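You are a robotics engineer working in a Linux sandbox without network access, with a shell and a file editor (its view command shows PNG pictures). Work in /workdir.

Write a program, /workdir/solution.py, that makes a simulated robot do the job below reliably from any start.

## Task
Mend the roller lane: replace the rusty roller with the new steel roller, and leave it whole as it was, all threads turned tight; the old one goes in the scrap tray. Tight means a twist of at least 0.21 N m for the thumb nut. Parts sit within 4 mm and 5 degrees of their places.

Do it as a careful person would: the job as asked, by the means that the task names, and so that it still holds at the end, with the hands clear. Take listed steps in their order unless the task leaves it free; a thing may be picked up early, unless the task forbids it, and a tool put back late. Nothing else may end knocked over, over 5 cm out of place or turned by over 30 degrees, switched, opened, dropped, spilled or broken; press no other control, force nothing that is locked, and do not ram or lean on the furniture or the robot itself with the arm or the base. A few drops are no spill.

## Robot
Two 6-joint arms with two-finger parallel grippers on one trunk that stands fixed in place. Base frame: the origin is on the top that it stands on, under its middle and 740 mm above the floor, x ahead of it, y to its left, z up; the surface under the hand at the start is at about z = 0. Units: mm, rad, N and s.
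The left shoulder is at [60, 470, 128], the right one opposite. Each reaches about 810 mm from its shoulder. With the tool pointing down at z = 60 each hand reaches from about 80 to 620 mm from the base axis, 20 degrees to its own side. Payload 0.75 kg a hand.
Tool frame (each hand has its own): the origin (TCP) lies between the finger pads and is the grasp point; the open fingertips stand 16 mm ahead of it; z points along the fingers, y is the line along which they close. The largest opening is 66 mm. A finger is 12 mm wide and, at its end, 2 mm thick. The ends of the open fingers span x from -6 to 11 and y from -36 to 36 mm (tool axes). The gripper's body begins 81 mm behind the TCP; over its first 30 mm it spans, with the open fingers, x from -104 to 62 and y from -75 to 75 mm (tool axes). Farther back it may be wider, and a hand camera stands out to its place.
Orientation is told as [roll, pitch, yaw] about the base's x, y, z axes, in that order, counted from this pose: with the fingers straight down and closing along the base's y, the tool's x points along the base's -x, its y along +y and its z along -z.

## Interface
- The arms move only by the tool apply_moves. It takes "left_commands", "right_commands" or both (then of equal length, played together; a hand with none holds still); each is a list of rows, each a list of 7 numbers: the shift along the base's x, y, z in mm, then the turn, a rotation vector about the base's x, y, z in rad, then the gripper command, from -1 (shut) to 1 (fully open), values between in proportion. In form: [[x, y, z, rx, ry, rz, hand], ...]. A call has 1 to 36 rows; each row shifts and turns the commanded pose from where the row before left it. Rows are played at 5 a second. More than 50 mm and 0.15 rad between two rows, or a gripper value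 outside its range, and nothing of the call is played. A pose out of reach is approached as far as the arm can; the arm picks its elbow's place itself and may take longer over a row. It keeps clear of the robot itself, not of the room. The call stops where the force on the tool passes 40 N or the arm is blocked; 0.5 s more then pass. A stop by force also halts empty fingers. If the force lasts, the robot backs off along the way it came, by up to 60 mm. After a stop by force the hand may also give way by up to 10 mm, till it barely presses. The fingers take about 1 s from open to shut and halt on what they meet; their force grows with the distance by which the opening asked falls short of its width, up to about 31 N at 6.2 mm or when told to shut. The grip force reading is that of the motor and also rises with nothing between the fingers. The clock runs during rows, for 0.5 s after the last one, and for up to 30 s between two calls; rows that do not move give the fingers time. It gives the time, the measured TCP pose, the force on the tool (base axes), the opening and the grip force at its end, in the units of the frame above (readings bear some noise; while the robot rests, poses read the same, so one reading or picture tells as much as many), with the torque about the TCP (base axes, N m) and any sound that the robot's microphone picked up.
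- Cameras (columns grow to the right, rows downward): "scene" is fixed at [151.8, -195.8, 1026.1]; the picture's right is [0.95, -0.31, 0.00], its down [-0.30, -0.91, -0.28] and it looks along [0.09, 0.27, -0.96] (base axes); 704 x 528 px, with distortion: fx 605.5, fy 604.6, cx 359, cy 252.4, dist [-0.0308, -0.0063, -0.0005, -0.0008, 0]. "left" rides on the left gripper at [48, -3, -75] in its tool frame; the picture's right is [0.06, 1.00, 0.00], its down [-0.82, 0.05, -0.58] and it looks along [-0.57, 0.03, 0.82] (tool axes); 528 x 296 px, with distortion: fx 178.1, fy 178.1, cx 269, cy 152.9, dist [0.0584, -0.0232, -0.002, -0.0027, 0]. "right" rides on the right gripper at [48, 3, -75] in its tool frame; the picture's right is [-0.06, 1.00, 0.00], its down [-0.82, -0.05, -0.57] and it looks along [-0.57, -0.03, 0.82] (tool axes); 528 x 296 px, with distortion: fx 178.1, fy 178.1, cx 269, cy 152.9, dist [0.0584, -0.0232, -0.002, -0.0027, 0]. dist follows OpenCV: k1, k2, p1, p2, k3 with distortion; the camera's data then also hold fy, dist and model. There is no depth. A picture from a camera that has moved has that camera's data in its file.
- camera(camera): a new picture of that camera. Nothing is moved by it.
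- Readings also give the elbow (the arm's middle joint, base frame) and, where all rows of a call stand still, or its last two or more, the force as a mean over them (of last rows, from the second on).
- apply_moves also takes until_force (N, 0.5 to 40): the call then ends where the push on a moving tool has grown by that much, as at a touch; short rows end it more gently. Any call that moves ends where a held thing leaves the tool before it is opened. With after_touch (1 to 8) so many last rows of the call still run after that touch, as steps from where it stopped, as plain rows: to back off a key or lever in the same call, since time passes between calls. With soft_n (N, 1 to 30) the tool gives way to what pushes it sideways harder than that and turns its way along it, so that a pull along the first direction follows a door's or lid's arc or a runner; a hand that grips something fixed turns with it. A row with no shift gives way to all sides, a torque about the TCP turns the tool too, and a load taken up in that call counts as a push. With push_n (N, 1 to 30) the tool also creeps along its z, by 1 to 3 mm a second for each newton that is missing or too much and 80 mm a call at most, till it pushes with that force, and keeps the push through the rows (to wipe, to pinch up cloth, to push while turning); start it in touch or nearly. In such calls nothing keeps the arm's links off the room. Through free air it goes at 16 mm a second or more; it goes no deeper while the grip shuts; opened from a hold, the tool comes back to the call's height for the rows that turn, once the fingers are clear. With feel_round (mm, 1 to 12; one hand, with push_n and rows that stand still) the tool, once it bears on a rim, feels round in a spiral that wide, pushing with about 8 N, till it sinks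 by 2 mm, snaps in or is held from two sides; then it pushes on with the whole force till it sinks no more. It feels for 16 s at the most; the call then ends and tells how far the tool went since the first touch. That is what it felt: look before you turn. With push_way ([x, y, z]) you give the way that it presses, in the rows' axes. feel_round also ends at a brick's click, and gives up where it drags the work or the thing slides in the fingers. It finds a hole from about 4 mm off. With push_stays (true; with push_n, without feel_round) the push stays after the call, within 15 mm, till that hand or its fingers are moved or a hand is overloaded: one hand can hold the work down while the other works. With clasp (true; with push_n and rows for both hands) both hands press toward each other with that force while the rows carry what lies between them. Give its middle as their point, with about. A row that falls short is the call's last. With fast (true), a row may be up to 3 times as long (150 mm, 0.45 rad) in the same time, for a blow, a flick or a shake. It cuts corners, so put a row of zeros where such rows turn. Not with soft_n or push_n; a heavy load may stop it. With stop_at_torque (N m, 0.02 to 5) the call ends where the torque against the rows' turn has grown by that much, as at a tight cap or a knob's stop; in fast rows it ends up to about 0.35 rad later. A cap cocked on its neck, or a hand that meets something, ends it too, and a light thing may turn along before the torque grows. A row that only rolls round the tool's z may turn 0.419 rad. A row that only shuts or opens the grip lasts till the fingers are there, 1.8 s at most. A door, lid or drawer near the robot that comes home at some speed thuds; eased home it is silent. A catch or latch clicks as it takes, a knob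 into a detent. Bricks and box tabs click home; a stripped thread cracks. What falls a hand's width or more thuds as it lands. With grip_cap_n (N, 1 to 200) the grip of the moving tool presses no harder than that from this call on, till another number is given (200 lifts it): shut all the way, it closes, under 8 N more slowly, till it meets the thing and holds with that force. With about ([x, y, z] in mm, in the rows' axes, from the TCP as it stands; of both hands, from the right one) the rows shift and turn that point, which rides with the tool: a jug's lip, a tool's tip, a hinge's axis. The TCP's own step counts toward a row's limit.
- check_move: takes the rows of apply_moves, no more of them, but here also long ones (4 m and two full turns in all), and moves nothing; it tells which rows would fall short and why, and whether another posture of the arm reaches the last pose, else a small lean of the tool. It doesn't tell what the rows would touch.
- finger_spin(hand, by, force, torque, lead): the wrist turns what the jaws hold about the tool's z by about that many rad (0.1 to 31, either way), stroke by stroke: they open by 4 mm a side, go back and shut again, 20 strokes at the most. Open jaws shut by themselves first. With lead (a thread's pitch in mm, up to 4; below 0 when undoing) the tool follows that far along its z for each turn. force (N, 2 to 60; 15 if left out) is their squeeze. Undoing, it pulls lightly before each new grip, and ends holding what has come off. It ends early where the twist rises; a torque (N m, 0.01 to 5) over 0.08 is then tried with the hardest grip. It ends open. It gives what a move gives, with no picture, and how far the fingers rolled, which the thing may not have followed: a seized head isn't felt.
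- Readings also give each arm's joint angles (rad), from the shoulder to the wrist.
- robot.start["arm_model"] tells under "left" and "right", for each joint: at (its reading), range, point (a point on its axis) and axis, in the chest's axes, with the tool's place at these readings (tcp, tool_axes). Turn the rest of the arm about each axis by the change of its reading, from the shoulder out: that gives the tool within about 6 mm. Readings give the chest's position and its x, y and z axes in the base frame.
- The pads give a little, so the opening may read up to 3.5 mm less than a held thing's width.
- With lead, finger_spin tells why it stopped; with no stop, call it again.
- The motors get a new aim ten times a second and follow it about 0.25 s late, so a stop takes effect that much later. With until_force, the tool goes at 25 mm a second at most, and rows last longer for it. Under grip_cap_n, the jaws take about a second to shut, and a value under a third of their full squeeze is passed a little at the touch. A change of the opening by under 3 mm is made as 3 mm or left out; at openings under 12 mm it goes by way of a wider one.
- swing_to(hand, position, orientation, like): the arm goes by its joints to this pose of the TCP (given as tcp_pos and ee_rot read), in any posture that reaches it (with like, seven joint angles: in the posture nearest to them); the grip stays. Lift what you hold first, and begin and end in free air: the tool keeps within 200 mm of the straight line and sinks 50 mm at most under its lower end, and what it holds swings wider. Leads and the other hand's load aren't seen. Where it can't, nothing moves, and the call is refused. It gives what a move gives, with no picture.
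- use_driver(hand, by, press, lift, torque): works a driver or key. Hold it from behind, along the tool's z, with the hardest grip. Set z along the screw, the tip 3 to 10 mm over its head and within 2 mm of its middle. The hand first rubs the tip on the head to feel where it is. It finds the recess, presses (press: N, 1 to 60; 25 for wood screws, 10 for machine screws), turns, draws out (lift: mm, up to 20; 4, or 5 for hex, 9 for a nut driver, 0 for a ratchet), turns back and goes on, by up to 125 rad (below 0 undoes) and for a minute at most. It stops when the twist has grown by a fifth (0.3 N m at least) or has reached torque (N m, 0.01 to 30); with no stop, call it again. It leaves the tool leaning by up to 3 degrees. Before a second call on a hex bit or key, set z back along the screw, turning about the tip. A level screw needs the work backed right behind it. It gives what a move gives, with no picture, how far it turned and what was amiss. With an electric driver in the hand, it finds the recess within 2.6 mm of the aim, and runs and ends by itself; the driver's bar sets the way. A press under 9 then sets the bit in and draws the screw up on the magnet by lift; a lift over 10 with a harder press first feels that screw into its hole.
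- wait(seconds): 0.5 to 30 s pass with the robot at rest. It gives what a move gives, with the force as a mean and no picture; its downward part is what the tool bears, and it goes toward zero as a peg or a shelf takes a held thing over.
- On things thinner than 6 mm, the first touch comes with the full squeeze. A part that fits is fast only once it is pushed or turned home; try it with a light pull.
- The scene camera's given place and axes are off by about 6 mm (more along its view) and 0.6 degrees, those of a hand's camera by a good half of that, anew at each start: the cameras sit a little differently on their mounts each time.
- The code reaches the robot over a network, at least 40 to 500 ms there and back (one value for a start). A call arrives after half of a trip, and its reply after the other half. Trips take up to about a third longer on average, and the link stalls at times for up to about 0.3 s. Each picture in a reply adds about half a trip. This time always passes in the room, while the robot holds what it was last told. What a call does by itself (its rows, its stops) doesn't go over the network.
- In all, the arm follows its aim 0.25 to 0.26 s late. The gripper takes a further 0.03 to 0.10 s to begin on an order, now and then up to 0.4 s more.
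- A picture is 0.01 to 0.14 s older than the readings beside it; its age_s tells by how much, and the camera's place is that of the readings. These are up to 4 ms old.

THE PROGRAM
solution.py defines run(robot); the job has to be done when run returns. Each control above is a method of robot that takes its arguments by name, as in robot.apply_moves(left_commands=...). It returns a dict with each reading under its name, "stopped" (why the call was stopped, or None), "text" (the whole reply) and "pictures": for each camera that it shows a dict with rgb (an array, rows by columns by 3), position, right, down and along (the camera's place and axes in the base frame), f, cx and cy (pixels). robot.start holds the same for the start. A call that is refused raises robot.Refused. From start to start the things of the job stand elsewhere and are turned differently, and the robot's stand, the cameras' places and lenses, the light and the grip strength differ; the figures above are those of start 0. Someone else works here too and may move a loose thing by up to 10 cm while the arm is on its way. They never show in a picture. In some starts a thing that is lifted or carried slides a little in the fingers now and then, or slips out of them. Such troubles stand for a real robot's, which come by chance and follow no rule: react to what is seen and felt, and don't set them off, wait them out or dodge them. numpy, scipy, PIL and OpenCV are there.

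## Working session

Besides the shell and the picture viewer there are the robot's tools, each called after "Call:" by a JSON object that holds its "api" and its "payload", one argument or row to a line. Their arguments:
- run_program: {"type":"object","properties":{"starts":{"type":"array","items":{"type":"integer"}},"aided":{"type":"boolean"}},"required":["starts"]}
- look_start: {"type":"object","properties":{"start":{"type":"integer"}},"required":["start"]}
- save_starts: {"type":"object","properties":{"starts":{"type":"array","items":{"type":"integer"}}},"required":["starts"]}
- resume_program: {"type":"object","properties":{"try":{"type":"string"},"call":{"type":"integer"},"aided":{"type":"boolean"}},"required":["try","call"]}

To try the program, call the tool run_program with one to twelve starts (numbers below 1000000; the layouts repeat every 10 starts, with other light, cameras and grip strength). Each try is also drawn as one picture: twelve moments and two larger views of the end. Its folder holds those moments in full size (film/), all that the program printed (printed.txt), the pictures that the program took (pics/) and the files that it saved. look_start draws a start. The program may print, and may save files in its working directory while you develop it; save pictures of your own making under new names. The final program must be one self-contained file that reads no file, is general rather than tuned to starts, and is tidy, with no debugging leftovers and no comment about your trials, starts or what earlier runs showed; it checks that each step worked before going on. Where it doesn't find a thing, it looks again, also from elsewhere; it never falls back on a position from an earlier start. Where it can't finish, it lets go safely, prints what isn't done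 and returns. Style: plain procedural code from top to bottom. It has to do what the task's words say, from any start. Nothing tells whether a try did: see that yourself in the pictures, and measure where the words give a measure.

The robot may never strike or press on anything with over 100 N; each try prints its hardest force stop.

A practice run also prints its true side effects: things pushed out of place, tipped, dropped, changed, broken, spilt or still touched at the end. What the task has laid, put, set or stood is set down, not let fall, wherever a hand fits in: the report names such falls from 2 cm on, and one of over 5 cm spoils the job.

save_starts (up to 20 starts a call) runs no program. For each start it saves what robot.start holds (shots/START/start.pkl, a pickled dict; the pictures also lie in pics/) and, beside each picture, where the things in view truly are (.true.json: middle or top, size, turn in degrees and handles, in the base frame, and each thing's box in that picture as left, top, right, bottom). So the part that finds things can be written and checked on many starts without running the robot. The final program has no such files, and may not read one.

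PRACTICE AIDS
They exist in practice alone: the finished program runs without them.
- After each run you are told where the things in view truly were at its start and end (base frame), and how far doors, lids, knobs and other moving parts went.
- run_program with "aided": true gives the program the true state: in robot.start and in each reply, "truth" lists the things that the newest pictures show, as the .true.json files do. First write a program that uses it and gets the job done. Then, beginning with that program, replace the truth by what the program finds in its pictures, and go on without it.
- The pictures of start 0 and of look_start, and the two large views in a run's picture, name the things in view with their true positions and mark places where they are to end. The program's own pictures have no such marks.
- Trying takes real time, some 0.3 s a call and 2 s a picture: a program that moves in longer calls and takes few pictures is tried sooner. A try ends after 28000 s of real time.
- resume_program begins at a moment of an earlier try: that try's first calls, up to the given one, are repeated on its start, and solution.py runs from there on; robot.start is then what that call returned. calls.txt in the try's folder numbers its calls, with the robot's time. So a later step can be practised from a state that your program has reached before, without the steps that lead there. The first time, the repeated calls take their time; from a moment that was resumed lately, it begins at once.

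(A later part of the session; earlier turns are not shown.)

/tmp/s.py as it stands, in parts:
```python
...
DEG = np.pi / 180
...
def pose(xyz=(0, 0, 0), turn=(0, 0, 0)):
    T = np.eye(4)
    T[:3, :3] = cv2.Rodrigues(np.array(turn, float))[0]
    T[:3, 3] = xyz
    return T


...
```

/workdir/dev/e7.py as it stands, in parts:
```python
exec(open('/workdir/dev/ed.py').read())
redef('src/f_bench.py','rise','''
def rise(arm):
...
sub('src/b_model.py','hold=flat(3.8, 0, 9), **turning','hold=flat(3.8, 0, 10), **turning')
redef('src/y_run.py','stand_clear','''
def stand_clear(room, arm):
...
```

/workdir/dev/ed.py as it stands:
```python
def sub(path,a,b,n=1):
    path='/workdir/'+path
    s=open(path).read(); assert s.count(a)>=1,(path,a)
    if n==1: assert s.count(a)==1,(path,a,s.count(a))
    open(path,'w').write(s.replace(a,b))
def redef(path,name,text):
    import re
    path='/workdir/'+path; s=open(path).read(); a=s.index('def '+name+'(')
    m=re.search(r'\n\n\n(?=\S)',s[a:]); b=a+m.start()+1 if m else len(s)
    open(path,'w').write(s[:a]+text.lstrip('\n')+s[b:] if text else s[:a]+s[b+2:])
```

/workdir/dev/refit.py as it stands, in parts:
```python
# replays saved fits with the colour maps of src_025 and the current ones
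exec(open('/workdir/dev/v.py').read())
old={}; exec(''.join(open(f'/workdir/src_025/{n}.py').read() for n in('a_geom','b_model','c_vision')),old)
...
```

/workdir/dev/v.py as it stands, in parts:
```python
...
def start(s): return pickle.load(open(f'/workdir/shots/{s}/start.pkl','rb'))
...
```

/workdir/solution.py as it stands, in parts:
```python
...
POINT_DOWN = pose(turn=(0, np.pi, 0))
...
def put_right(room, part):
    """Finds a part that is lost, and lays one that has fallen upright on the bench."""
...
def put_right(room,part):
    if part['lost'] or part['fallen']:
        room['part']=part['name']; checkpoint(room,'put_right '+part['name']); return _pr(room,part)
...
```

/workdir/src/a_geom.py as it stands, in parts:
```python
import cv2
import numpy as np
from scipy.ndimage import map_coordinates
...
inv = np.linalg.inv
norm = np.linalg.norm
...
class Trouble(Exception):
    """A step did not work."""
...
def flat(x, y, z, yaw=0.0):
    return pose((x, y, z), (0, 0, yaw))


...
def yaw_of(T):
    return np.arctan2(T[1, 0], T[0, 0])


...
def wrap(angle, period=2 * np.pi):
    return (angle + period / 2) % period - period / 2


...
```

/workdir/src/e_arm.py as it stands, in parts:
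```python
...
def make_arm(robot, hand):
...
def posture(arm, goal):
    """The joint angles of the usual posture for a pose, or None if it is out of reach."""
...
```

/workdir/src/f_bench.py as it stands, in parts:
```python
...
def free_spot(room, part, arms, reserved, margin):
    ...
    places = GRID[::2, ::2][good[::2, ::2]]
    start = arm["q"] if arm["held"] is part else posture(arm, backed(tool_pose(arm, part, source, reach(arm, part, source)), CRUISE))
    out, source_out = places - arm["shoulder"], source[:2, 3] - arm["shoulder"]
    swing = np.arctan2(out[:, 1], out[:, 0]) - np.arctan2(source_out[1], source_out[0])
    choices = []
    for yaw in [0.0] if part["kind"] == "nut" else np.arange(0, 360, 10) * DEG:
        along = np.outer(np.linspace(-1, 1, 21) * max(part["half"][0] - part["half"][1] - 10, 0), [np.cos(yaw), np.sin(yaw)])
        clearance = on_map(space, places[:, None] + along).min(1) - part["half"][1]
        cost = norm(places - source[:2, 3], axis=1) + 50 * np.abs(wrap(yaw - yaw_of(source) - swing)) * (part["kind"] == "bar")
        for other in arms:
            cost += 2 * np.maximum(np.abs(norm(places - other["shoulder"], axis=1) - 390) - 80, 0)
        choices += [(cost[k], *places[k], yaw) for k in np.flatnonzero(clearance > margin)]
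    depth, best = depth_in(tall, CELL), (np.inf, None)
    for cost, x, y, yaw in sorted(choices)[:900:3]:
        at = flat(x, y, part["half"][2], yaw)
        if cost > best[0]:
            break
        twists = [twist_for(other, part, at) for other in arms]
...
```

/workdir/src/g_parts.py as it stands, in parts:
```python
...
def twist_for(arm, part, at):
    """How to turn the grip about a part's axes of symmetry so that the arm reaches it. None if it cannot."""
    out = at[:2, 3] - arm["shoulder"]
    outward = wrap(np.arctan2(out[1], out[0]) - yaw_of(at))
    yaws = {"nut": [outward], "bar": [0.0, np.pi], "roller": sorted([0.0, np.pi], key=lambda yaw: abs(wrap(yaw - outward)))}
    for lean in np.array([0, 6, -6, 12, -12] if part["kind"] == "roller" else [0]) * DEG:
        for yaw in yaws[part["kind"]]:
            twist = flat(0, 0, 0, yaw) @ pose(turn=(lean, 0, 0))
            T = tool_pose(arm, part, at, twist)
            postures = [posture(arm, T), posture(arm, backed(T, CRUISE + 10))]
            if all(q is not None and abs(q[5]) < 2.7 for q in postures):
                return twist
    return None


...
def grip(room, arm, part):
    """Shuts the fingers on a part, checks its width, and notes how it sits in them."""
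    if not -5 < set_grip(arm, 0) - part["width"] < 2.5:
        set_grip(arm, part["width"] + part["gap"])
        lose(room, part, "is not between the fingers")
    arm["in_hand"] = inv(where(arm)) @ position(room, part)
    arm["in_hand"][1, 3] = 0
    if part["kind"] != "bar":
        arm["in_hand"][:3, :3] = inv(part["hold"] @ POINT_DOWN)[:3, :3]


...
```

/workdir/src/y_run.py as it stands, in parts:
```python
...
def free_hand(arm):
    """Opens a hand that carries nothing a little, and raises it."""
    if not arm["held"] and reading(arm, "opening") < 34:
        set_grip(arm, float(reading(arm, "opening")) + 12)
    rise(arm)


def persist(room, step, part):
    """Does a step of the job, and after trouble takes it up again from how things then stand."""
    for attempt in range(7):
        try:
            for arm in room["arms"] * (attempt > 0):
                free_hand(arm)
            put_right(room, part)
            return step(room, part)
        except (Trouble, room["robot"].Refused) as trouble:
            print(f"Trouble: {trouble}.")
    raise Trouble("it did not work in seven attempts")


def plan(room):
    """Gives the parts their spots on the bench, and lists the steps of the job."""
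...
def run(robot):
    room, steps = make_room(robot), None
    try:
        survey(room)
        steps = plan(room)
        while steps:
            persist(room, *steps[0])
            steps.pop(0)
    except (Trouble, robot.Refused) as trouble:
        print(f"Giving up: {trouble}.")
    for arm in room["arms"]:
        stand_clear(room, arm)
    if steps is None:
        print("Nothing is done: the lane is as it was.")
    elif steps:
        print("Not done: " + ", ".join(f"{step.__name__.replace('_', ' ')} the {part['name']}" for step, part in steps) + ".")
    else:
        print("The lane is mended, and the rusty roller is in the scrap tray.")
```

```bash
cd /workdir && python3 - <<'E'
import sys; sys.path.insert(0,'/workdir/dev')
from ed import *
sub('src/g_parts.py','''    yaws = {"nut": [outward], "bar": [0.0, np.pi], "roller": sorted([0.0, np.pi], key=lambda yaw: abs(wrap(yaw - outward)))}
''','''    yaws = [outward] if part["kind"] == "nut" else [0.0, np.pi]
    if part["kind"] == "roller" and arm["held"] is not part and abs(outward) > np.pi / 2:
        yaws.reverse()
''')
sub('src/g_parts.py','for yaw in yaws[part["kind"]]:','for yaw in yaws:')
sub('src/g_parts.py','''        arm["in_hand"][:3, :3] = inv(part["hold"] @ POINT_DOWN)[:3, :3]
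''','''        from_behind = part["kind"] == "roller" and arm["in_hand"][0, 0] > 0
        arm["in_hand"][:3, :3] = inv(flat(0, 0, 0, np.pi * from_behind) @ part["hold"] @ POINT_DOWN)[:3, :3]
''')
sub('src/f_bench.py','''        cost = norm(places - source[:2, 3], axis=1) + 50 * np.abs(wrap(yaw - yaw_of(source) - swing)) * (part["kind"] == "bar")
''','''        turn = np.abs(wrap(yaw - yaw_of(source) - swing))
        cost = norm(places - source[:2, 3], axis=1) + turn * {"nut": 0, "roller": 15, "bar": 50}[part["kind"]]
''')
redef('src/y_run.py','persist','''
def persist(room, step, part):
    """Does a step of the job, and after trouble takes it up again from how things then stand."""
    for attempt in range(7):
        try:
            if attempt:
                for arm in room["arms"]:
                    free_hand(arm)
            put_right(room, part)
            return step(room, part)
        except (Trouble, np.linalg.LinAlgError, room["robot"].Refused) as trouble:
            print(f"Trouble: {trouble}.")
    raise Trouble("it did not work in seven attempts")
''')
sub('src/y_run.py','''    except (Trouble, robot.Refused) as trouble:
        print(f"Giving up''','''    except Exception as trouble:
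        print(f"Giving up''')
sub('src/a_geom.py','import cv2\n','''"""Mends the roller lane: takes off both thumb nuts, guide rails and keeper bars, puts the rusty roller in the
scrap tray and the new one in its slots, refits the bars and turns the nuts tight.

Things are found by fitting simple models of them to the pictures. The same fits correct the arms' readings.
"""
import cv2
''')
E
cat > dev/final.sh <<'E'
#!/bin/bash
cd /workdir; cat src/[a-y]*.py > solution.py; python3 -m py_compile solution.py; wc -l solution.py; md5sum solution.py
E
chmod +x dev/final.sh; dev/final.sh; awk 'length>130' solution.py | wc -l
```

```text
1913 solution.py
5ab527a81b355ac97b1522473e8f1a5c  solution.py
8
```

Call:
{"api": "run_program", "payload": {
  "starts": [100,101,102,103,104,105,106,107,108,109]
}}

```text
start 100: the program ran to its end; ended at 1382 s after 1051 calls; force stops 0; side effects: none; picture: runs/031_start100/film.png
truly, at the start (base frame, mm): roller lane frame middle [199.0, 149.0, 51.0], turned -91.0 degrees; steel roller middle [203.0, 286.0, 45.0], turned -91.0 degrees; steel roller middle [201.0, 231.0, 45.0], turned -91.0 degrees; steel roller middle [200.0, 176.0, 45.0], turned -91.0 degrees; steel roller middle [355.0, -76.0, 30.0], turned -90.0 degrees; steel roller middle [197.0, 66.0, 45.0], turned -91.0 degrees; steel roller middle [196.0, 11.0, 45.0], turned -91.0 degrees; keeper bar middle [114.0, 151.0, 56.0], turned -91.0 degrees; guide rail middle [114.0, 151.0, 75.0], turned -91.0 degrees; keeper bar middle [285.0, 146.0, 56.0], turned -91.0 degrees; guide rail middle [285.0, 146.0, 75.0], turned -91.0 degrees; thumb nut middle [114.0, 151.0, 96.0], turned -91.0 degrees; thumb nut middle [285.0, 146.0, 96.0], turned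 -91.0 degrees; rusty roller middle [198.0, 121.0, 45.0], turned -91.0 degrees; scrap tray top [351.0, -203.0, 4.0], turned -105.0 degrees; scrap tray middle [351.0, -203.0, 18.0], turned -105.0 degrees
truly, at the end (base frame, mm): roller lane frame middle [199.0, 149.0, 51.0], turned -91.0 degrees; steel roller middle [203.0, 285.0, 45.0], turned -91.0 degrees; steel roller middle [201.0, 230.0, 45.0], turned -91.0 degrees; steel roller middle [200.0, 175.0, 45.0], turned -91.0 degrees; steel roller middle [198.0, 121.0, 45.0], turned -92.0 degrees; steel roller middle [197.0, 65.0, 45.0], turned -91.0 degrees; steel roller middle [196.0, 10.0, 45.0], turned -91.0 degrees; keeper bar middle [114.0, 151.0, 56.0], turned -91.0 degrees; guide rail middle [114.0, 151.0, 75.0], turned -91.0 degrees; keeper bar middle [285.0, 147.0, 56.0], turned -91.0 degrees; guide rail middle [285.0, 147.0, 75.0], turned -92.0 degrees; thumb nut middle [114.0, 151.0, 96.0], turned 37.0 degrees; thumb nut middle [285.0, 146.0, 96.0], turned 42.0 degrees; rusty roller middle [347.0, -201.0, 20.0], turned -104.0 degrees; scrap tray top [351.0, -203.0, 4.0], turned -105.0 degrees
Trouble: the new roller's place is out of the left arm's reach.
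The lane is mended, and the rusty roller is in the scrap tray.

start 101: the program ran to its end; ended at 1530 s after 1055 calls; force stops 0; side effects: none; picture: runs/031_start101/film.png
truly, at the start (base frame, mm): roller lane frame middle [297.0, 263.0, 51.0], turned -111.0 degrees; steel roller middle [346.0, 392.0, 45.0], turned -111.0 degrees; steel roller middle [327.0, 340.0, 45.0], turned -111.0 degrees; steel roller middle [307.0, 289.0, 45.0], turned -111.0 degrees; steel roller middle [355.0, -76.0, 30.0], turned -90.0 degrees; steel roller middle [268.0, 186.0, 45.0], turned -111.0 degrees; steel roller middle [248.0, 135.0, 45.0], turned -111.0 degrees; keeper bar middle [217.0, 294.0, 56.0], turned -111.0 degrees; guide rail middle [217.0, 294.0, 75.0], turned -111.0 degrees; keeper bar middle [377.0, 233.0, 56.0], turned -111.0 degrees; guide rail middle [377.0, 233.0, 75.0], turned -111.0 degrees; thumb nut middle [217.0, 294.0, 96.0], turned -111.0 degrees; thumb nut middle [377.0, 233.0, 96.0], turned -111.0 degrees; rusty roller middle [287.0, 238.0, 45.0], turned -111.0 degrees; scrap tray top [412.0, -179.0, 4.0], turned -83.0 degrees; scrap tray middle [412.0, -179.0, 18.0], turned -83.0 degrees
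truly, at the end (base frame, mm): roller lane frame middle [297.0, 263.0, 51.0], turned -111.0 degrees; steel roller middle [346.0, 391.0, 45.0], turned -111.0 degrees; steel roller middle [326.0, 340.0, 45.0], turned -111.0 degrees; steel roller middle [307.0, 288.0, 45.0], turned -111.0 degrees; steel roller middle [288.0, 237.0, 45.0], turned 69.0 degrees; steel roller middle [267.0, 186.0, 45.0], turned -111.0 degrees; steel roller middle [248.0, 134.0, 45.0], turned -111.0 degrees; keeper bar middle [217.0, 295.0, 56.0], turned -111.0 degrees; guide rail middle [218.0, 294.0, 75.0], turned -111.0 degrees; keeper bar middle [377.0, 233.0, 56.0], turned -111.0 degrees; guide rail middle [376.0, 232.0, 75.0], turned -111.0 degrees; thumb nut middle [217.0, 294.0, 96.0], turned 16.0 degrees; thumb nut middle [377.0, 233.0, 96.0], turned 16.0 degrees; rusty roller middle [410.0, -177.0, 20.0], turned -82.0 degrees; scrap tray top [412.0, -179.0, 4.0], turned -83.0 degrees
Trouble: the far guide rail slipped out of the fingers.
The lane is mended, and the rusty roller is in the scrap tray.

start 102: the program ran to its end; ended at 1530 s after 1065 calls; force stops 0; side effects: none; picture: runs/031_start102/film.png
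truly, at the start (base frame, mm): roller lane frame middle [335.0, 227.0, 51.0], turned -95.0 degrees; steel roller middle [347.0, 364.0, 45.0], turned -95.0 degrees; steel roller middle [342.0, 309.0, 45.0], turned -95.0 degrees; steel roller middle [338.0, 254.0, 45.0], turned -95.0 degrees; steel roller middle [355.0, -76.0, 30.0], turned -90.0 degrees; steel roller middle [328.0, 145.0, 45.0], turned -95.0 degrees; steel roller middle [323.0, 90.0, 45.0], turned -95.0 degrees; keeper bar middle [250.0, 234.0, 56.0], turned -95.0 degrees; guide rail middle [250.0, 234.0, 75.0], turned -95.0 degrees; keeper bar middle [420.0, 219.0, 56.0], turned -95.0 degrees; guide rail middle [420.0, 219.0, 75.0], turned -95.0 degrees; thumb nut middle [250.0, 234.0, 96.0], turned -95.0 degrees; thumb nut middle [420.0, 219.0, 96.0], turned -95.0 degrees; rusty roller middle [333.0, 200.0, 45.0], turned -95.0 degrees; roller lane leaflet middle [609.0, 169.0, 133.0], turned -87.0 degrees; scrap tray middle [467.0, -214.0, 18.0], turned -96.0 degrees
truly, at the end (base frame, mm): roller lane frame middle [335.0, 227.0, 51.0], turned -95.0 degrees; steel roller middle [347.0, 363.0, 45.0], turned -95.0 degrees; steel roller middle [342.0, 309.0, 45.0], turned -95.0 degrees; steel roller middle [338.0, 254.0, 45.0], turned -95.0 degrees; steel roller middle [333.0, 199.0, 45.0], turned -95.0 degrees; steel roller middle [328.0, 144.0, 45.0], turned -95.0 degrees; steel roller middle [323.0, 89.0, 45.0], turned -95.0 degrees; keeper bar middle [250.0, 235.0, 56.0], turned -95.0 degrees; guide rail middle [250.0, 234.0, 75.0], turned -95.0 degrees; keeper bar middle [421.0, 220.0, 56.0], turned -95.0 degrees; guide rail middle [421.0, 219.0, 75.0], turned -95.0 degrees; thumb nut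 middle [250.0, 234.0, 96.0], turned 30.0 degrees; thumb nut middle [420.0, 219.0, 96.0], turned 25.0 degrees; rusty roller middle [464.0, -214.0, 20.0], turned -96.0 degrees; scrap tray top [467.0, -214.0, 4.0], turned -96.0 degrees
Trouble: the far keeper bar slipped out of the fingers.
The lane is mended, and the rusty roller is in the scrap tray.

start 103: the program ran to its end; ended at 1434 s after 951 calls; force stops 0; side effects: none; picture: runs/031_start103/film.png
truly, at the start (base frame, mm): roller lane frame middle [275.0, 218.0, 51.0], turned -77.0 degrees; steel roller middle [245.0, 352.0, 45.0], turned -77.0 degrees; steel roller middle [257.0, 298.0, 45.0], turned -77.0 degrees; steel roller middle [269.0, 245.0, 45.0], turned -77.0 degrees; steel roller middle [255.0, -76.0, 30.0], turned -90.0 degrees; steel roller middle [294.0, 138.0, 45.0], turned -77.0 degrees; steel roller middle [306.0, 84.0, 45.0], turned -77.0 degrees; keeper bar middle [192.0, 199.0, 56.0], turned -77.0 degrees; guide rail middle [192.0, 199.0, 75.0], turned -77.0 degrees; keeper bar middle [359.0, 237.0, 56.0], turned -77.0 degrees; guide rail middle [359.0, 237.0, 75.0], turned -77.0 degrees; thumb nut middle [192.0, 199.0, 96.0], turned -77.0 degrees; thumb nut middle [359.0, 237.0, 96.0], turned -77.0 degrees; rusty roller middle [281.0, 191.0, 45.0], turned -77.0 degrees; scrap tray top [223.0, -178.0, 4.0], turned -95.0 degrees; scrap tray middle [223.0, -178.0, 18.0], turned -95.0 degrees
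truly, at the end (base frame, mm): roller lane frame middle [275.0, 218.0, 51.0], turned -77.0 degrees; steel roller middle [245.0, 353.0, 45.0], turned -77.0 degrees; steel roller middle [257.0, 299.0, 45.0], turned -77.0 degrees; steel roller middle [269.0, 245.0, 45.0], turned -77.0 degrees; steel roller middle [282.0, 191.0, 45.0], turned -77.0 degrees; steel roller middle [293.0, 138.0, 45.0], turned -77.0 degrees; steel roller middle [306.0, 85.0, 45.0], turned -77.0 degrees; keeper bar middle [192.0, 199.0, 56.0], turned -77.0 degrees; guide rail middle [191.0, 199.0, 75.0], turned -77.0 degrees; keeper bar middle [359.0, 238.0, 56.0], turned -77.0 degrees; guide rail middle [359.0, 236.0, 75.0], turned -77.0 degrees; thumb nut middle [192.0, 199.0, 96.0], turned -54.0 degrees; thumb nut middle [359.0, 237.0, 96.0], turned 57.0 degrees; rusty roller middle [223.0, -176.0, 20.0], turned -94.0 degrees; scrap tray top [223.0, -177.0, 4.0], turned -95.0 degrees
The lane is mended, and the rusty roller is in the scrap tray.

start 104: the program ran to its end; ended at 1789 s after 1148 calls; force stops 0; side effects: none; picture: runs/031_start104/film.png
truly, at the start (base frame, mm): roller lane frame middle [232.0, 165.0, 51.0], turned -66.0 degrees; steel roller middle [176.0, 290.0, 45.0], turned -66.0 degrees; steel roller middle [198.0, 240.0, 45.0], turned -66.0 degrees; steel roller middle [220.0, 190.0, 45.0], turned -66.0 degrees; steel roller middle [255.0, -76.0, 30.0], turned -90.0 degrees; steel roller middle [265.0, 89.0, 45.0], turned -66.0 degrees; steel roller middle [287.0, 39.0, 45.0], turned -66.0 degrees; keeper bar middle [153.0, 130.0, 56.0], turned -66.0 degrees; guide rail middle [153.0, 130.0, 75.0], turned -66.0 degrees;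 keeper bar middle [310.0, 199.0, 56.0], turned -66.0 degrees; guide rail middle [310.0, 199.0, 75.0], turned -66.0 degrees; thumb nut middle [153.0, 130.0, 96.0], turned -66.0 degrees; thumb nut middle [310.0, 199.0, 96.0], turned -66.0 degrees; rusty roller middle [243.0, 139.0, 45.0], turned -66.0 degrees; scrap tray top [389.0, -192.0, 4.0], turned -86.0 degrees; roller lane leaflet middle [541.0, 102.0, 133.0], turned -90.0 degrees
truly, at the end (base frame, mm): roller lane frame middle [232.0, 165.0, 51.0], turned -66.0 degrees; steel roller middle [176.0, 291.0, 45.0], turned -66.0 degrees; steel roller middle [198.0, 241.0, 45.0], turned -66.0 degrees; steel roller middle [220.0, 190.0, 45.0], turned -66.0 degrees; steel roller middle [242.0, 139.0, 45.0], turned -66.0 degrees; steel roller middle [265.0, 90.0, 45.0], turned -66.0 degrees; steel roller middle [287.0, 39.0, 45.0], turned -66.0 degrees; keeper bar middle [154.0, 129.0, 56.0], turned -66.0 degrees; guide rail middle [153.0, 130.0, 75.0], turned -66.0 degrees; keeper bar middle [310.0, 200.0, 56.0], turned -66.0 degrees; guide rail middle [309.0, 200.0, 75.0], turned -66.0 degrees; thumb nut middle [153.0, 130.0, 96.0], turned 10.0 degrees; thumb nut middle [310.0, 199.0, 96.0], turned 9.0 degrees; rusty roller middle [388.0, -189.0, 20.0], turned -86.0 degrees; scrap tray top [389.0, -192.0, 4.0], turned -86.0 degrees
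Trouble: the near keeper bar slipped out of the fingers.
Trouble: the near keeper bar slipped out of the fingers.
The lane is mended, and the rusty roller is in the scrap tray.

start 105: the program ran to its end; ended at 1423 s after 991 calls; force stops 0; side effects: none; picture: runs/031_start105/film.png
truly, at the start (base frame, mm): roller lane frame middle [295.0, 213.0, 51.0], turned -74.0 degrees; steel roller middle [257.0, 345.0, 45.0], turned -74.0 degrees; steel roller middle [272.0, 292.0, 45.0], turned -74.0 degrees; steel roller middle [288.0, 240.0, 45.0], turned -74.0 degrees; steel roller middle [255.0, -76.0, 30.0], turned -90.0 degrees; steel roller middle [318.0, 134.0, 45.0], turned -74.0 degrees; steel roller middle [333.0, 81.0, 45.0], turned -74.0 degrees; keeper bar middle [213.0, 190.0, 56.0], turned -74.0 degrees; guide rail middle [213.0, 190.0, 75.0], turned -74.0 degrees; keeper bar middle [377.0, 237.0, 56.0], turned -74.0 degrees; guide rail middle [377.0, 237.0, 75.0], turned -74.0 degrees; thumb nut middle [213.0, 190.0, 96.0], turned -74.0 degrees; thumb nut middle [377.0, 237.0, 96.0], turned -74.0 degrees; rusty roller middle [303.0, 187.0, 45.0], turned -74.0 degrees; scrap tray top [146.0, -214.0, 4.0], turned -73.0 degrees; roller lane leaflet middle [576.0, 112.0, 133.0], turned -87.0 degrees
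truly, at the end (base frame, mm): roller lane frame middle [295.0, 213.0, 51.0], turned -74.0 degrees; steel roller middle [257.0, 345.0, 45.0], turned -74.0 degrees; steel roller middle [273.0, 292.0, 45.0], turned -74.0 degrees; steel roller middle [288.0, 239.0, 45.0], turned -74.0 degrees; steel roller middle [303.0, 187.0, 45.0], turned -74.0 degrees; steel roller middle [318.0, 133.0, 45.0], turned -74.0 degrees; steel roller middle [333.0, 81.0, 45.0], turned -74.0 degrees; keeper bar middle [213.0, 189.0, 56.0], turned -74.0 degrees; guide rail middle [212.0, 189.0, 75.0], turned -74.0 degrees; keeper bar middle [378.0, 237.0, 56.0], turned -74.0 degrees; guide rail middle [378.0, 237.0, 75.0], turned -74.0 degrees; thumb nut middle [213.0, 190.0, 96.0], turned 58.0 degrees; thumb nut middle [377.0, 237.0, 96.0], turned 58.0 degrees; rusty roller middle [145.0, -217.0, 20.0], turned -73.0 degrees; scrap tray top [146.0, -214.0, 4.0], turned -73.0 degrees
The lane is mended, and the rusty roller is in the scrap tray.

start 106: the program ran to its end; ended at 1349 s after 832 calls; force stops 0; side effects: none; picture: runs/031_start106/film.png
truly, at the start (base frame, mm): roller lane frame middle [280.0, 237.0, 51.0], turned -100.0 degrees; steel roller middle [303.0, 373.0, 45.0], turned -100.0 degrees; steel roller middle [294.0, 319.0, 45.0], turned -100.0 degrees; steel roller middle [284.0, 264.0, 45.0], turned -100.0 degrees; steel roller middle [355.0, -76.0, 30.0], turned -90.0 degrees; steel roller middle [265.0, 156.0, 45.0], turned -100.0 degrees; steel roller middle [256.0, 102.0, 45.0], turned -100.0 degrees; keeper bar middle [195.0, 252.0, 56.0], turned -100.0 degrees; guide rail middle [195.0, 252.0, 75.0], turned -100.0 degrees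; keeper bar middle [364.0, 222.0, 56.0], turned -100.0 degrees; guide rail middle [364.0, 222.0, 75.0], turned -100.0 degrees; thumb nut middle [195.0, 252.0, 96.0], turned -100.0 degrees; thumb nut middle [364.0, 222.0, 96.0], turned -100.0 degrees; rusty roller middle [275.0, 210.0, 45.0], turned -100.0 degrees; scrap tray top [423.0, -192.0, 4.0], turned -94.0 degrees; scrap tray middle [423.0, -192.0, 18.0], turned -94.0 degrees
truly, at the end (base frame, mm): roller lane frame middle [280.0, 237.0, 51.0], turned -100.0 degrees; steel roller middle [303.0, 372.0, 45.0], turned -100.0 degrees; steel roller middle [294.0, 318.0, 45.0], turned -100.0 degrees; steel roller middle [284.0, 264.0, 45.0], turned -100.0 degrees; steel roller middle [274.0, 210.0, 45.0], turned -100.0 degrees; steel roller middle [265.0, 155.0, 45.0], turned -100.0 degrees; steel roller middle [256.0, 101.0, 45.0], turned -100.0 degrees; keeper bar middle [195.0, 252.0, 56.0], turned -100.0 degrees; guide rail middle [195.0, 252.0, 75.0], turned -100.0 degrees; keeper bar middle [365.0, 222.0, 56.0], turned -100.0 degrees; guide rail middle [364.0, 222.0, 75.0], turned -100.0 degrees; thumb nut middle [177.0, -63.0, 8.0], turned 32.0 degrees; thumb nut middle [641.0, 342.0, 8.0], turned 85.0 degrees; rusty roller middle [418.0, -195.0, 20.0], turned -95.0 degrees; scrap tray top [423.0, -192.0, 4.0], turned -94.0 degrees
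Trouble: the far keeper bar slipped out of the fingers.
Trouble: the near keeper bar slipped out of the fingers.
Trouble: the far thumb nut's place is out of the left arm's reach.
Trouble: the far thumb nut's place is out of the right arm's reach.
Trouble: the far thumb nut's place is out of the right arm's reach.
Trouble: the far thumb nut's place is out of the right arm's reach.
Trouble: the far thumb nut's place is out of the right arm's reach.
Trouble: the far thumb nut's place is out of the right arm's reach.
Trouble: the far thumb nut's place is out of the right arm's reach.
Giving up: it did not work in seven attempts.
Not done: screw on the far thumb nut, screw on the near thumb nut.

start 107: the program ran to its end; ended at 1516 s after 972 calls; force stops 0; side effects: none; picture: runs/031_start107/film.png
truly, at the start (base frame, mm): roller lane frame middle [234.0, 192.0, 51.0], turned -89.0 degrees; steel roller middle [232.0, 330.0, 45.0], turned -89.0 degrees; steel roller middle [233.0, 275.0, 45.0], turned -89.0 degrees; steel roller middle [234.0, 220.0, 45.0], turned -89.0 degrees; steel roller middle [355.0, -76.0, 30.0], turned -90.0 degrees; steel roller middle [236.0, 110.0, 45.0], turned -89.0 degrees; steel roller middle [237.0, 55.0, 45.0], turned -89.0 degrees; keeper bar middle [149.0, 191.0, 56.0], turned -89.0 degrees; guide rail middle [149.0, 191.0, 75.0], turned -89.0 degrees; keeper bar middle [320.0, 194.0, 56.0], turned -89.0 degrees; guide rail middle [320.0, 194.0, 75.0], turned -89.0 degrees; thumb nut middle [149.0, 191.0, 96.0], turned -89.0 degrees; thumb nut middle [320.0, 194.0, 96.0], turned -89.0 degrees; rusty roller middle [235.0, 165.0, 45.0], turned -89.0 degrees; scrap tray top [342.0, -186.0, 4.0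], turned -85.0 degrees; roller lane leaflet middle [665.0, 225.0, 133.0], turned -87.0 degrees
truly, at the end (base frame, mm): roller lane frame middle [234.0, 192.0, 51.0], turned -89.0 degrees; steel roller middle [232.0, 329.0, 45.0], turned -89.0 degrees; steel roller middle [233.0, 274.0, 45.0], turned -89.0 degrees; steel roller middle [234.0, 219.0, 45.0], turned -89.0 degrees; steel roller middle [235.0, 165.0, 45.0], turned -89.0 degrees; steel roller middle [236.0, 109.0, 45.0], turned -89.0 degrees; steel roller middle [237.0, 54.0, 45.0], turned -89.0 degrees; keeper bar middle [149.0, 191.0, 56.0], turned -89.0 degrees; guide rail middle [148.0, 191.0, 75.0], turned -89.0 degrees; keeper bar middle [319.0, 193.0, 56.0], turned -89.0 degrees; guide rail middle [320.0, 193.0, 75.0], turned -89.0 degrees; thumb nut middle [149.0, 191.0, 96.0], turned 38.0 degrees; thumb nut middle [320.0, 194.0, 96.0], turned 39.0 degrees; rusty roller middle [338.0, -188.0, 20.0], turned -84.0 degrees; scrap tray top [342.0, -186.0, 4.0], turned -85.0 degrees
The lane is mended, and the rusty roller is in the scrap tray.

start 108: the program ran to its end; ended at 1270 s after 955 calls; force stops 0; side effects: none; picture: runs/031_start108/film.png
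truly, at the start (base frame, mm): roller lane frame middle [287.0, 287.0, 51.0], turned -94.0 degrees; steel roller middle [296.0, 424.0, 45.0], turned -94.0 degrees; steel roller middle [292.0, 369.0, 45.0], turned -94.0 degrees; steel roller middle [289.0, 314.0, 45.0], turned -94.0 degrees; steel roller middle [255.0, -76.0, 30.0], turned -90.0 degrees; steel roller middle [281.0, 204.0, 45.0], turned -94.0 degrees; steel roller middle [278.0, 149.0, 45.0], turned -94.0 degrees; keeper bar middle [201.0, 292.0, 56.0], turned -94.0 degrees; guide rail middle [201.0, 292.0, 75.0], turned -94.0 degrees; keeper bar middle [372.0, 281.0, 56.0], turned -94.0 degrees; guide rail middle [372.0, 281.0, 75.0], turned -94.0 degrees; thumb nut middle [201.0, 292.0, 96.0], turned -94.0 degrees; thumb nut middle [372.0, 281.0, 96.0], turned -94.0 degrees; rusty roller middle [285.0, 259.0, 45.0], turned -94.0 degrees; scrap tray top [277.0, -169.0, 4.0], turned -86.0 degrees; scrap tray middle [277.0, -169.0, 18.0], turned -86.0 degrees
truly, at the end (base frame, mm): roller lane frame middle [287.0, 287.0, 51.0], turned -94.0 degrees; steel roller middle [296.0, 424.0, 45.0], turned -94.0 degrees; steel roller middle [292.0, 370.0, 45.0], turned -94.0 degrees; steel roller middle [289.0, 315.0, 45.0], turned -94.0 degrees; steel roller middle [284.0, 259.0, 45.0], turned -94.0 degrees; steel roller middle [281.0, 205.0, 45.0], turned -94.0 degrees; steel roller middle [278.0, 150.0, 45.0], turned -94.0 degrees; keeper bar middle [202.0, 292.0, 56.0], turned -93.0 degrees; guide rail middle [201.0, 291.0, 75.0], turned -93.0 degrees; keeper bar middle [372.0, 281.0, 56.0], turned -94.0 degrees; guide rail middle [373.0, 282.0, 75.0], turned -94.0 degrees; thumb nut middle [201.0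, 292.0, 96.0], turned -16.0 degrees; thumb nut middle [372.0, 281.0, 96.0], turned 36.0 degrees; rusty roller middle [281.0, -176.0, 20.0], turned -88.0 degrees; scrap tray top [277.0, -169.0, 4.0], turned -86.0 degrees
The lane is mended, and the rusty roller is in the scrap tray.

start 109: the program ran to its end; ended at 1365 s after 1005 calls; force stops 0; side effects: none; picture: runs/031_start109/film.png
truly, at the start (base frame, mm): roller lane frame middle [397.0, 387.0, 51.0], turned -121.0 degrees; steel roller middle [468.0, 506.0, 45.0], turned -121.0 degrees; steel roller middle [440.0, 458.0, 45.0], turned -121.0 degrees; steel roller middle [412.0, 411.0, 45.0], turned -121.0 degrees; steel roller middle [355.0, -76.0, 30.0], turned -90.0 degrees; steel roller middle [355.0, 316.0, 45.0], turned -121.0 degrees; steel roller middle [327.0, 269.0, 45.0], turned -121.0 degrees; keeper bar middle [324.0, 431.0, 56.0], turned -121.0 degrees; guide rail middle [324.0, 431.0, 75.0], turned -121.0 degrees; keeper bar middle [471.0, 344.0, 56.0], turned -121.0 degrees; guide rail middle [471.0, 344.0, 75.0], turned -121.0 degrees; thumb nut middle [324.0, 431.0, 96.0], turned -121.0 degrees; thumb nut middle [471.0, 344.0, 96.0], turned -121.0 degrees; rusty roller middle [383.0, 364.0, 45.0], turned -121.0 degrees; scrap tray top [277.0, -182.0, 4.0], turned 103.0 degrees; scrap tray middle [277.0, -182.0, 18.0], turned 103.0 degrees
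truly, at the end (base frame, mm): roller lane frame middle [397.0, 387.0, 51.0], turned -121.0 degrees; steel roller middle [468.0, 506.0, 45.0], turned -121.0 degrees; steel roller middle [440.0, 459.0, 45.0], turned -121.0 degrees; steel roller middle [412.0, 412.0, 45.0], turned -121.0 degrees; steel roller middle [384.0, 364.0, 45.0], turned 59.0 degrees; steel roller middle [356.0, 317.0, 45.0], turned -121.0 degrees; steel roller middle [328.0, 270.0, 45.0], turned -121.0 degrees; keeper bar middle [325.0, 431.0, 56.0], turned -121.0 degrees; guide rail middle [324.0, 432.0, 75.0], turned -120.0 degrees; keeper bar middle [471.0, 345.0, 56.0], turned -121.0 degrees; guide rail middle [472.0, 344.0, 75.0], turned -121.0 degrees; thumb nut middle [324.0, 431.0, 96.0], turned 18.0 degrees; thumb nut middle [471.0, 344.0, 96.0], turned 12.0 degrees; rusty roller middle [271.0, -181.0, 20.0], turned -75.0 degrees; scrap tray top [277.0, -182.0, 4.0], turned 103.0 degrees
Trouble: the new roller's place is out of the left arm's reach.
The lane is mended, and the rusty roller is in the scrap tray.
```

```bash
cd /workdir && cat dev/k1.py | head -12; python3 - <<'E'
exec(open('dev/v.py').read())
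class R: pass
R.start=start(1006)
arm=make_arm(R,'left')
for lean in (0,6,12,20,30,40):
    row=[]
    for z in (15,40,60,100,130,160,200):
        ok=[r for r in range(150,760,5) if posture(arm,flat(*arm['shoulder'],z,-0.2)@pose((r,0,0))@pose(turn=(0,-lean*DEG,0))@POINT_DOWN) is not None]
        row.append((z,ok[0],ok[-1]))
    print(lean,row)
E
diff <(cat src_025/b_model.py) src/b_model.py | grep -E "hold" | cut -c1-200
```

```text
exec(open('/workdir/dev/v.py').read())
class R: start=start(1000)
arm=make_arm(R,'left')
def check(T0,T1):
    q=posture(arm,T0)
    if q is None: return 'no start'
    way=gap(T1,T0); qs=[]
    for k in range(1,21):
        q=solve(arm,nudged(T0,way*k/20),q)
        if q is None: return 'fail'
        qs.append(q)
    qs=np.array(qs); return np.round(qs[-1],2),np.round(qs[:,4].min(),2)
0 [(15, 170, 595), (40, 170, 590), (60, 170, 585), (100, 170, 575), (130, 170, 565), (160, 170, 555), (200, 170, 535)]
6 [(15, 170, 615), (40, 170, 610), (60, 170, 605), (100, 170, 595), (130, 170, 585), (160, 170, 575), (200, 170, 555)]
12 [(15, 170, 635), (40, 170, 630), (60, 170, 630), (100, 170, 620), (130, 170, 610), (160, 170, 595), (200, 170, 580)]
20 [(15, 170, 665), (40, 170, 660), (60, 170, 655), (100, 170, 645), (130, 170, 640), (160, 170, 625), (200, 170, 610)]
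30 [(15, 475, 695), (40, 170, 695), (60, 170, 690), (100, 170, 680), (130, 170, 675), (160, 170, 665), (200, 170, 650)]
40 [(15, 610, 695), (40, 585, 695), (60, 170, 695), (100, 170, 695), (130, 170, 695), (160, 170, 695), (200, 170, 685)]
>     """One of the ways in which a thing can lie. hold is the grasp point, and width what the fingers span there.
<     return make_thing(name, roller_solids(stuff), kind="roller", width=32, gap=12, hold=flat(2, 0, 8),
>     shapes = [shape(roller_solids(stuff), kind="roller", width=32, hold=flat(2, 0, 8))]
<     return make_thing(name, bar_solids(height, stuff), kind="bar", width=18, gap=16, hold=flat(3.8, 0, 18.5 - height / 2 + (height > 20) * 4),
>     shapes = [shape(solids, kind="bar", width=18, hold=flat(3.8, 0, 9.5 if height > 20 else 12.5)),
>               shape(solids, (np.pi / 2, 0, 0), kind="bar", width=height, hold=flat(3.8, 0, 9.5),
<     return make_thing(name, nut_solids(), kind="nut", width=30, gap=12, hold=flat(0, 0, 11.5), home=home, place=home)
>     shapes = [shape(nut_solids(), kind="nut", width=30, hold=flat(0, 0, 11.5)),
>               shape(nut_solids(), (0, np.pi / 2, 0), kind="bar", hold=flat(3.8, 0, 10), **turning),
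>               shape(nut_solids(), (0, np.pi, 0), kind="nut", hold=flat(3.8, 0, 10.5), **turning)]
```

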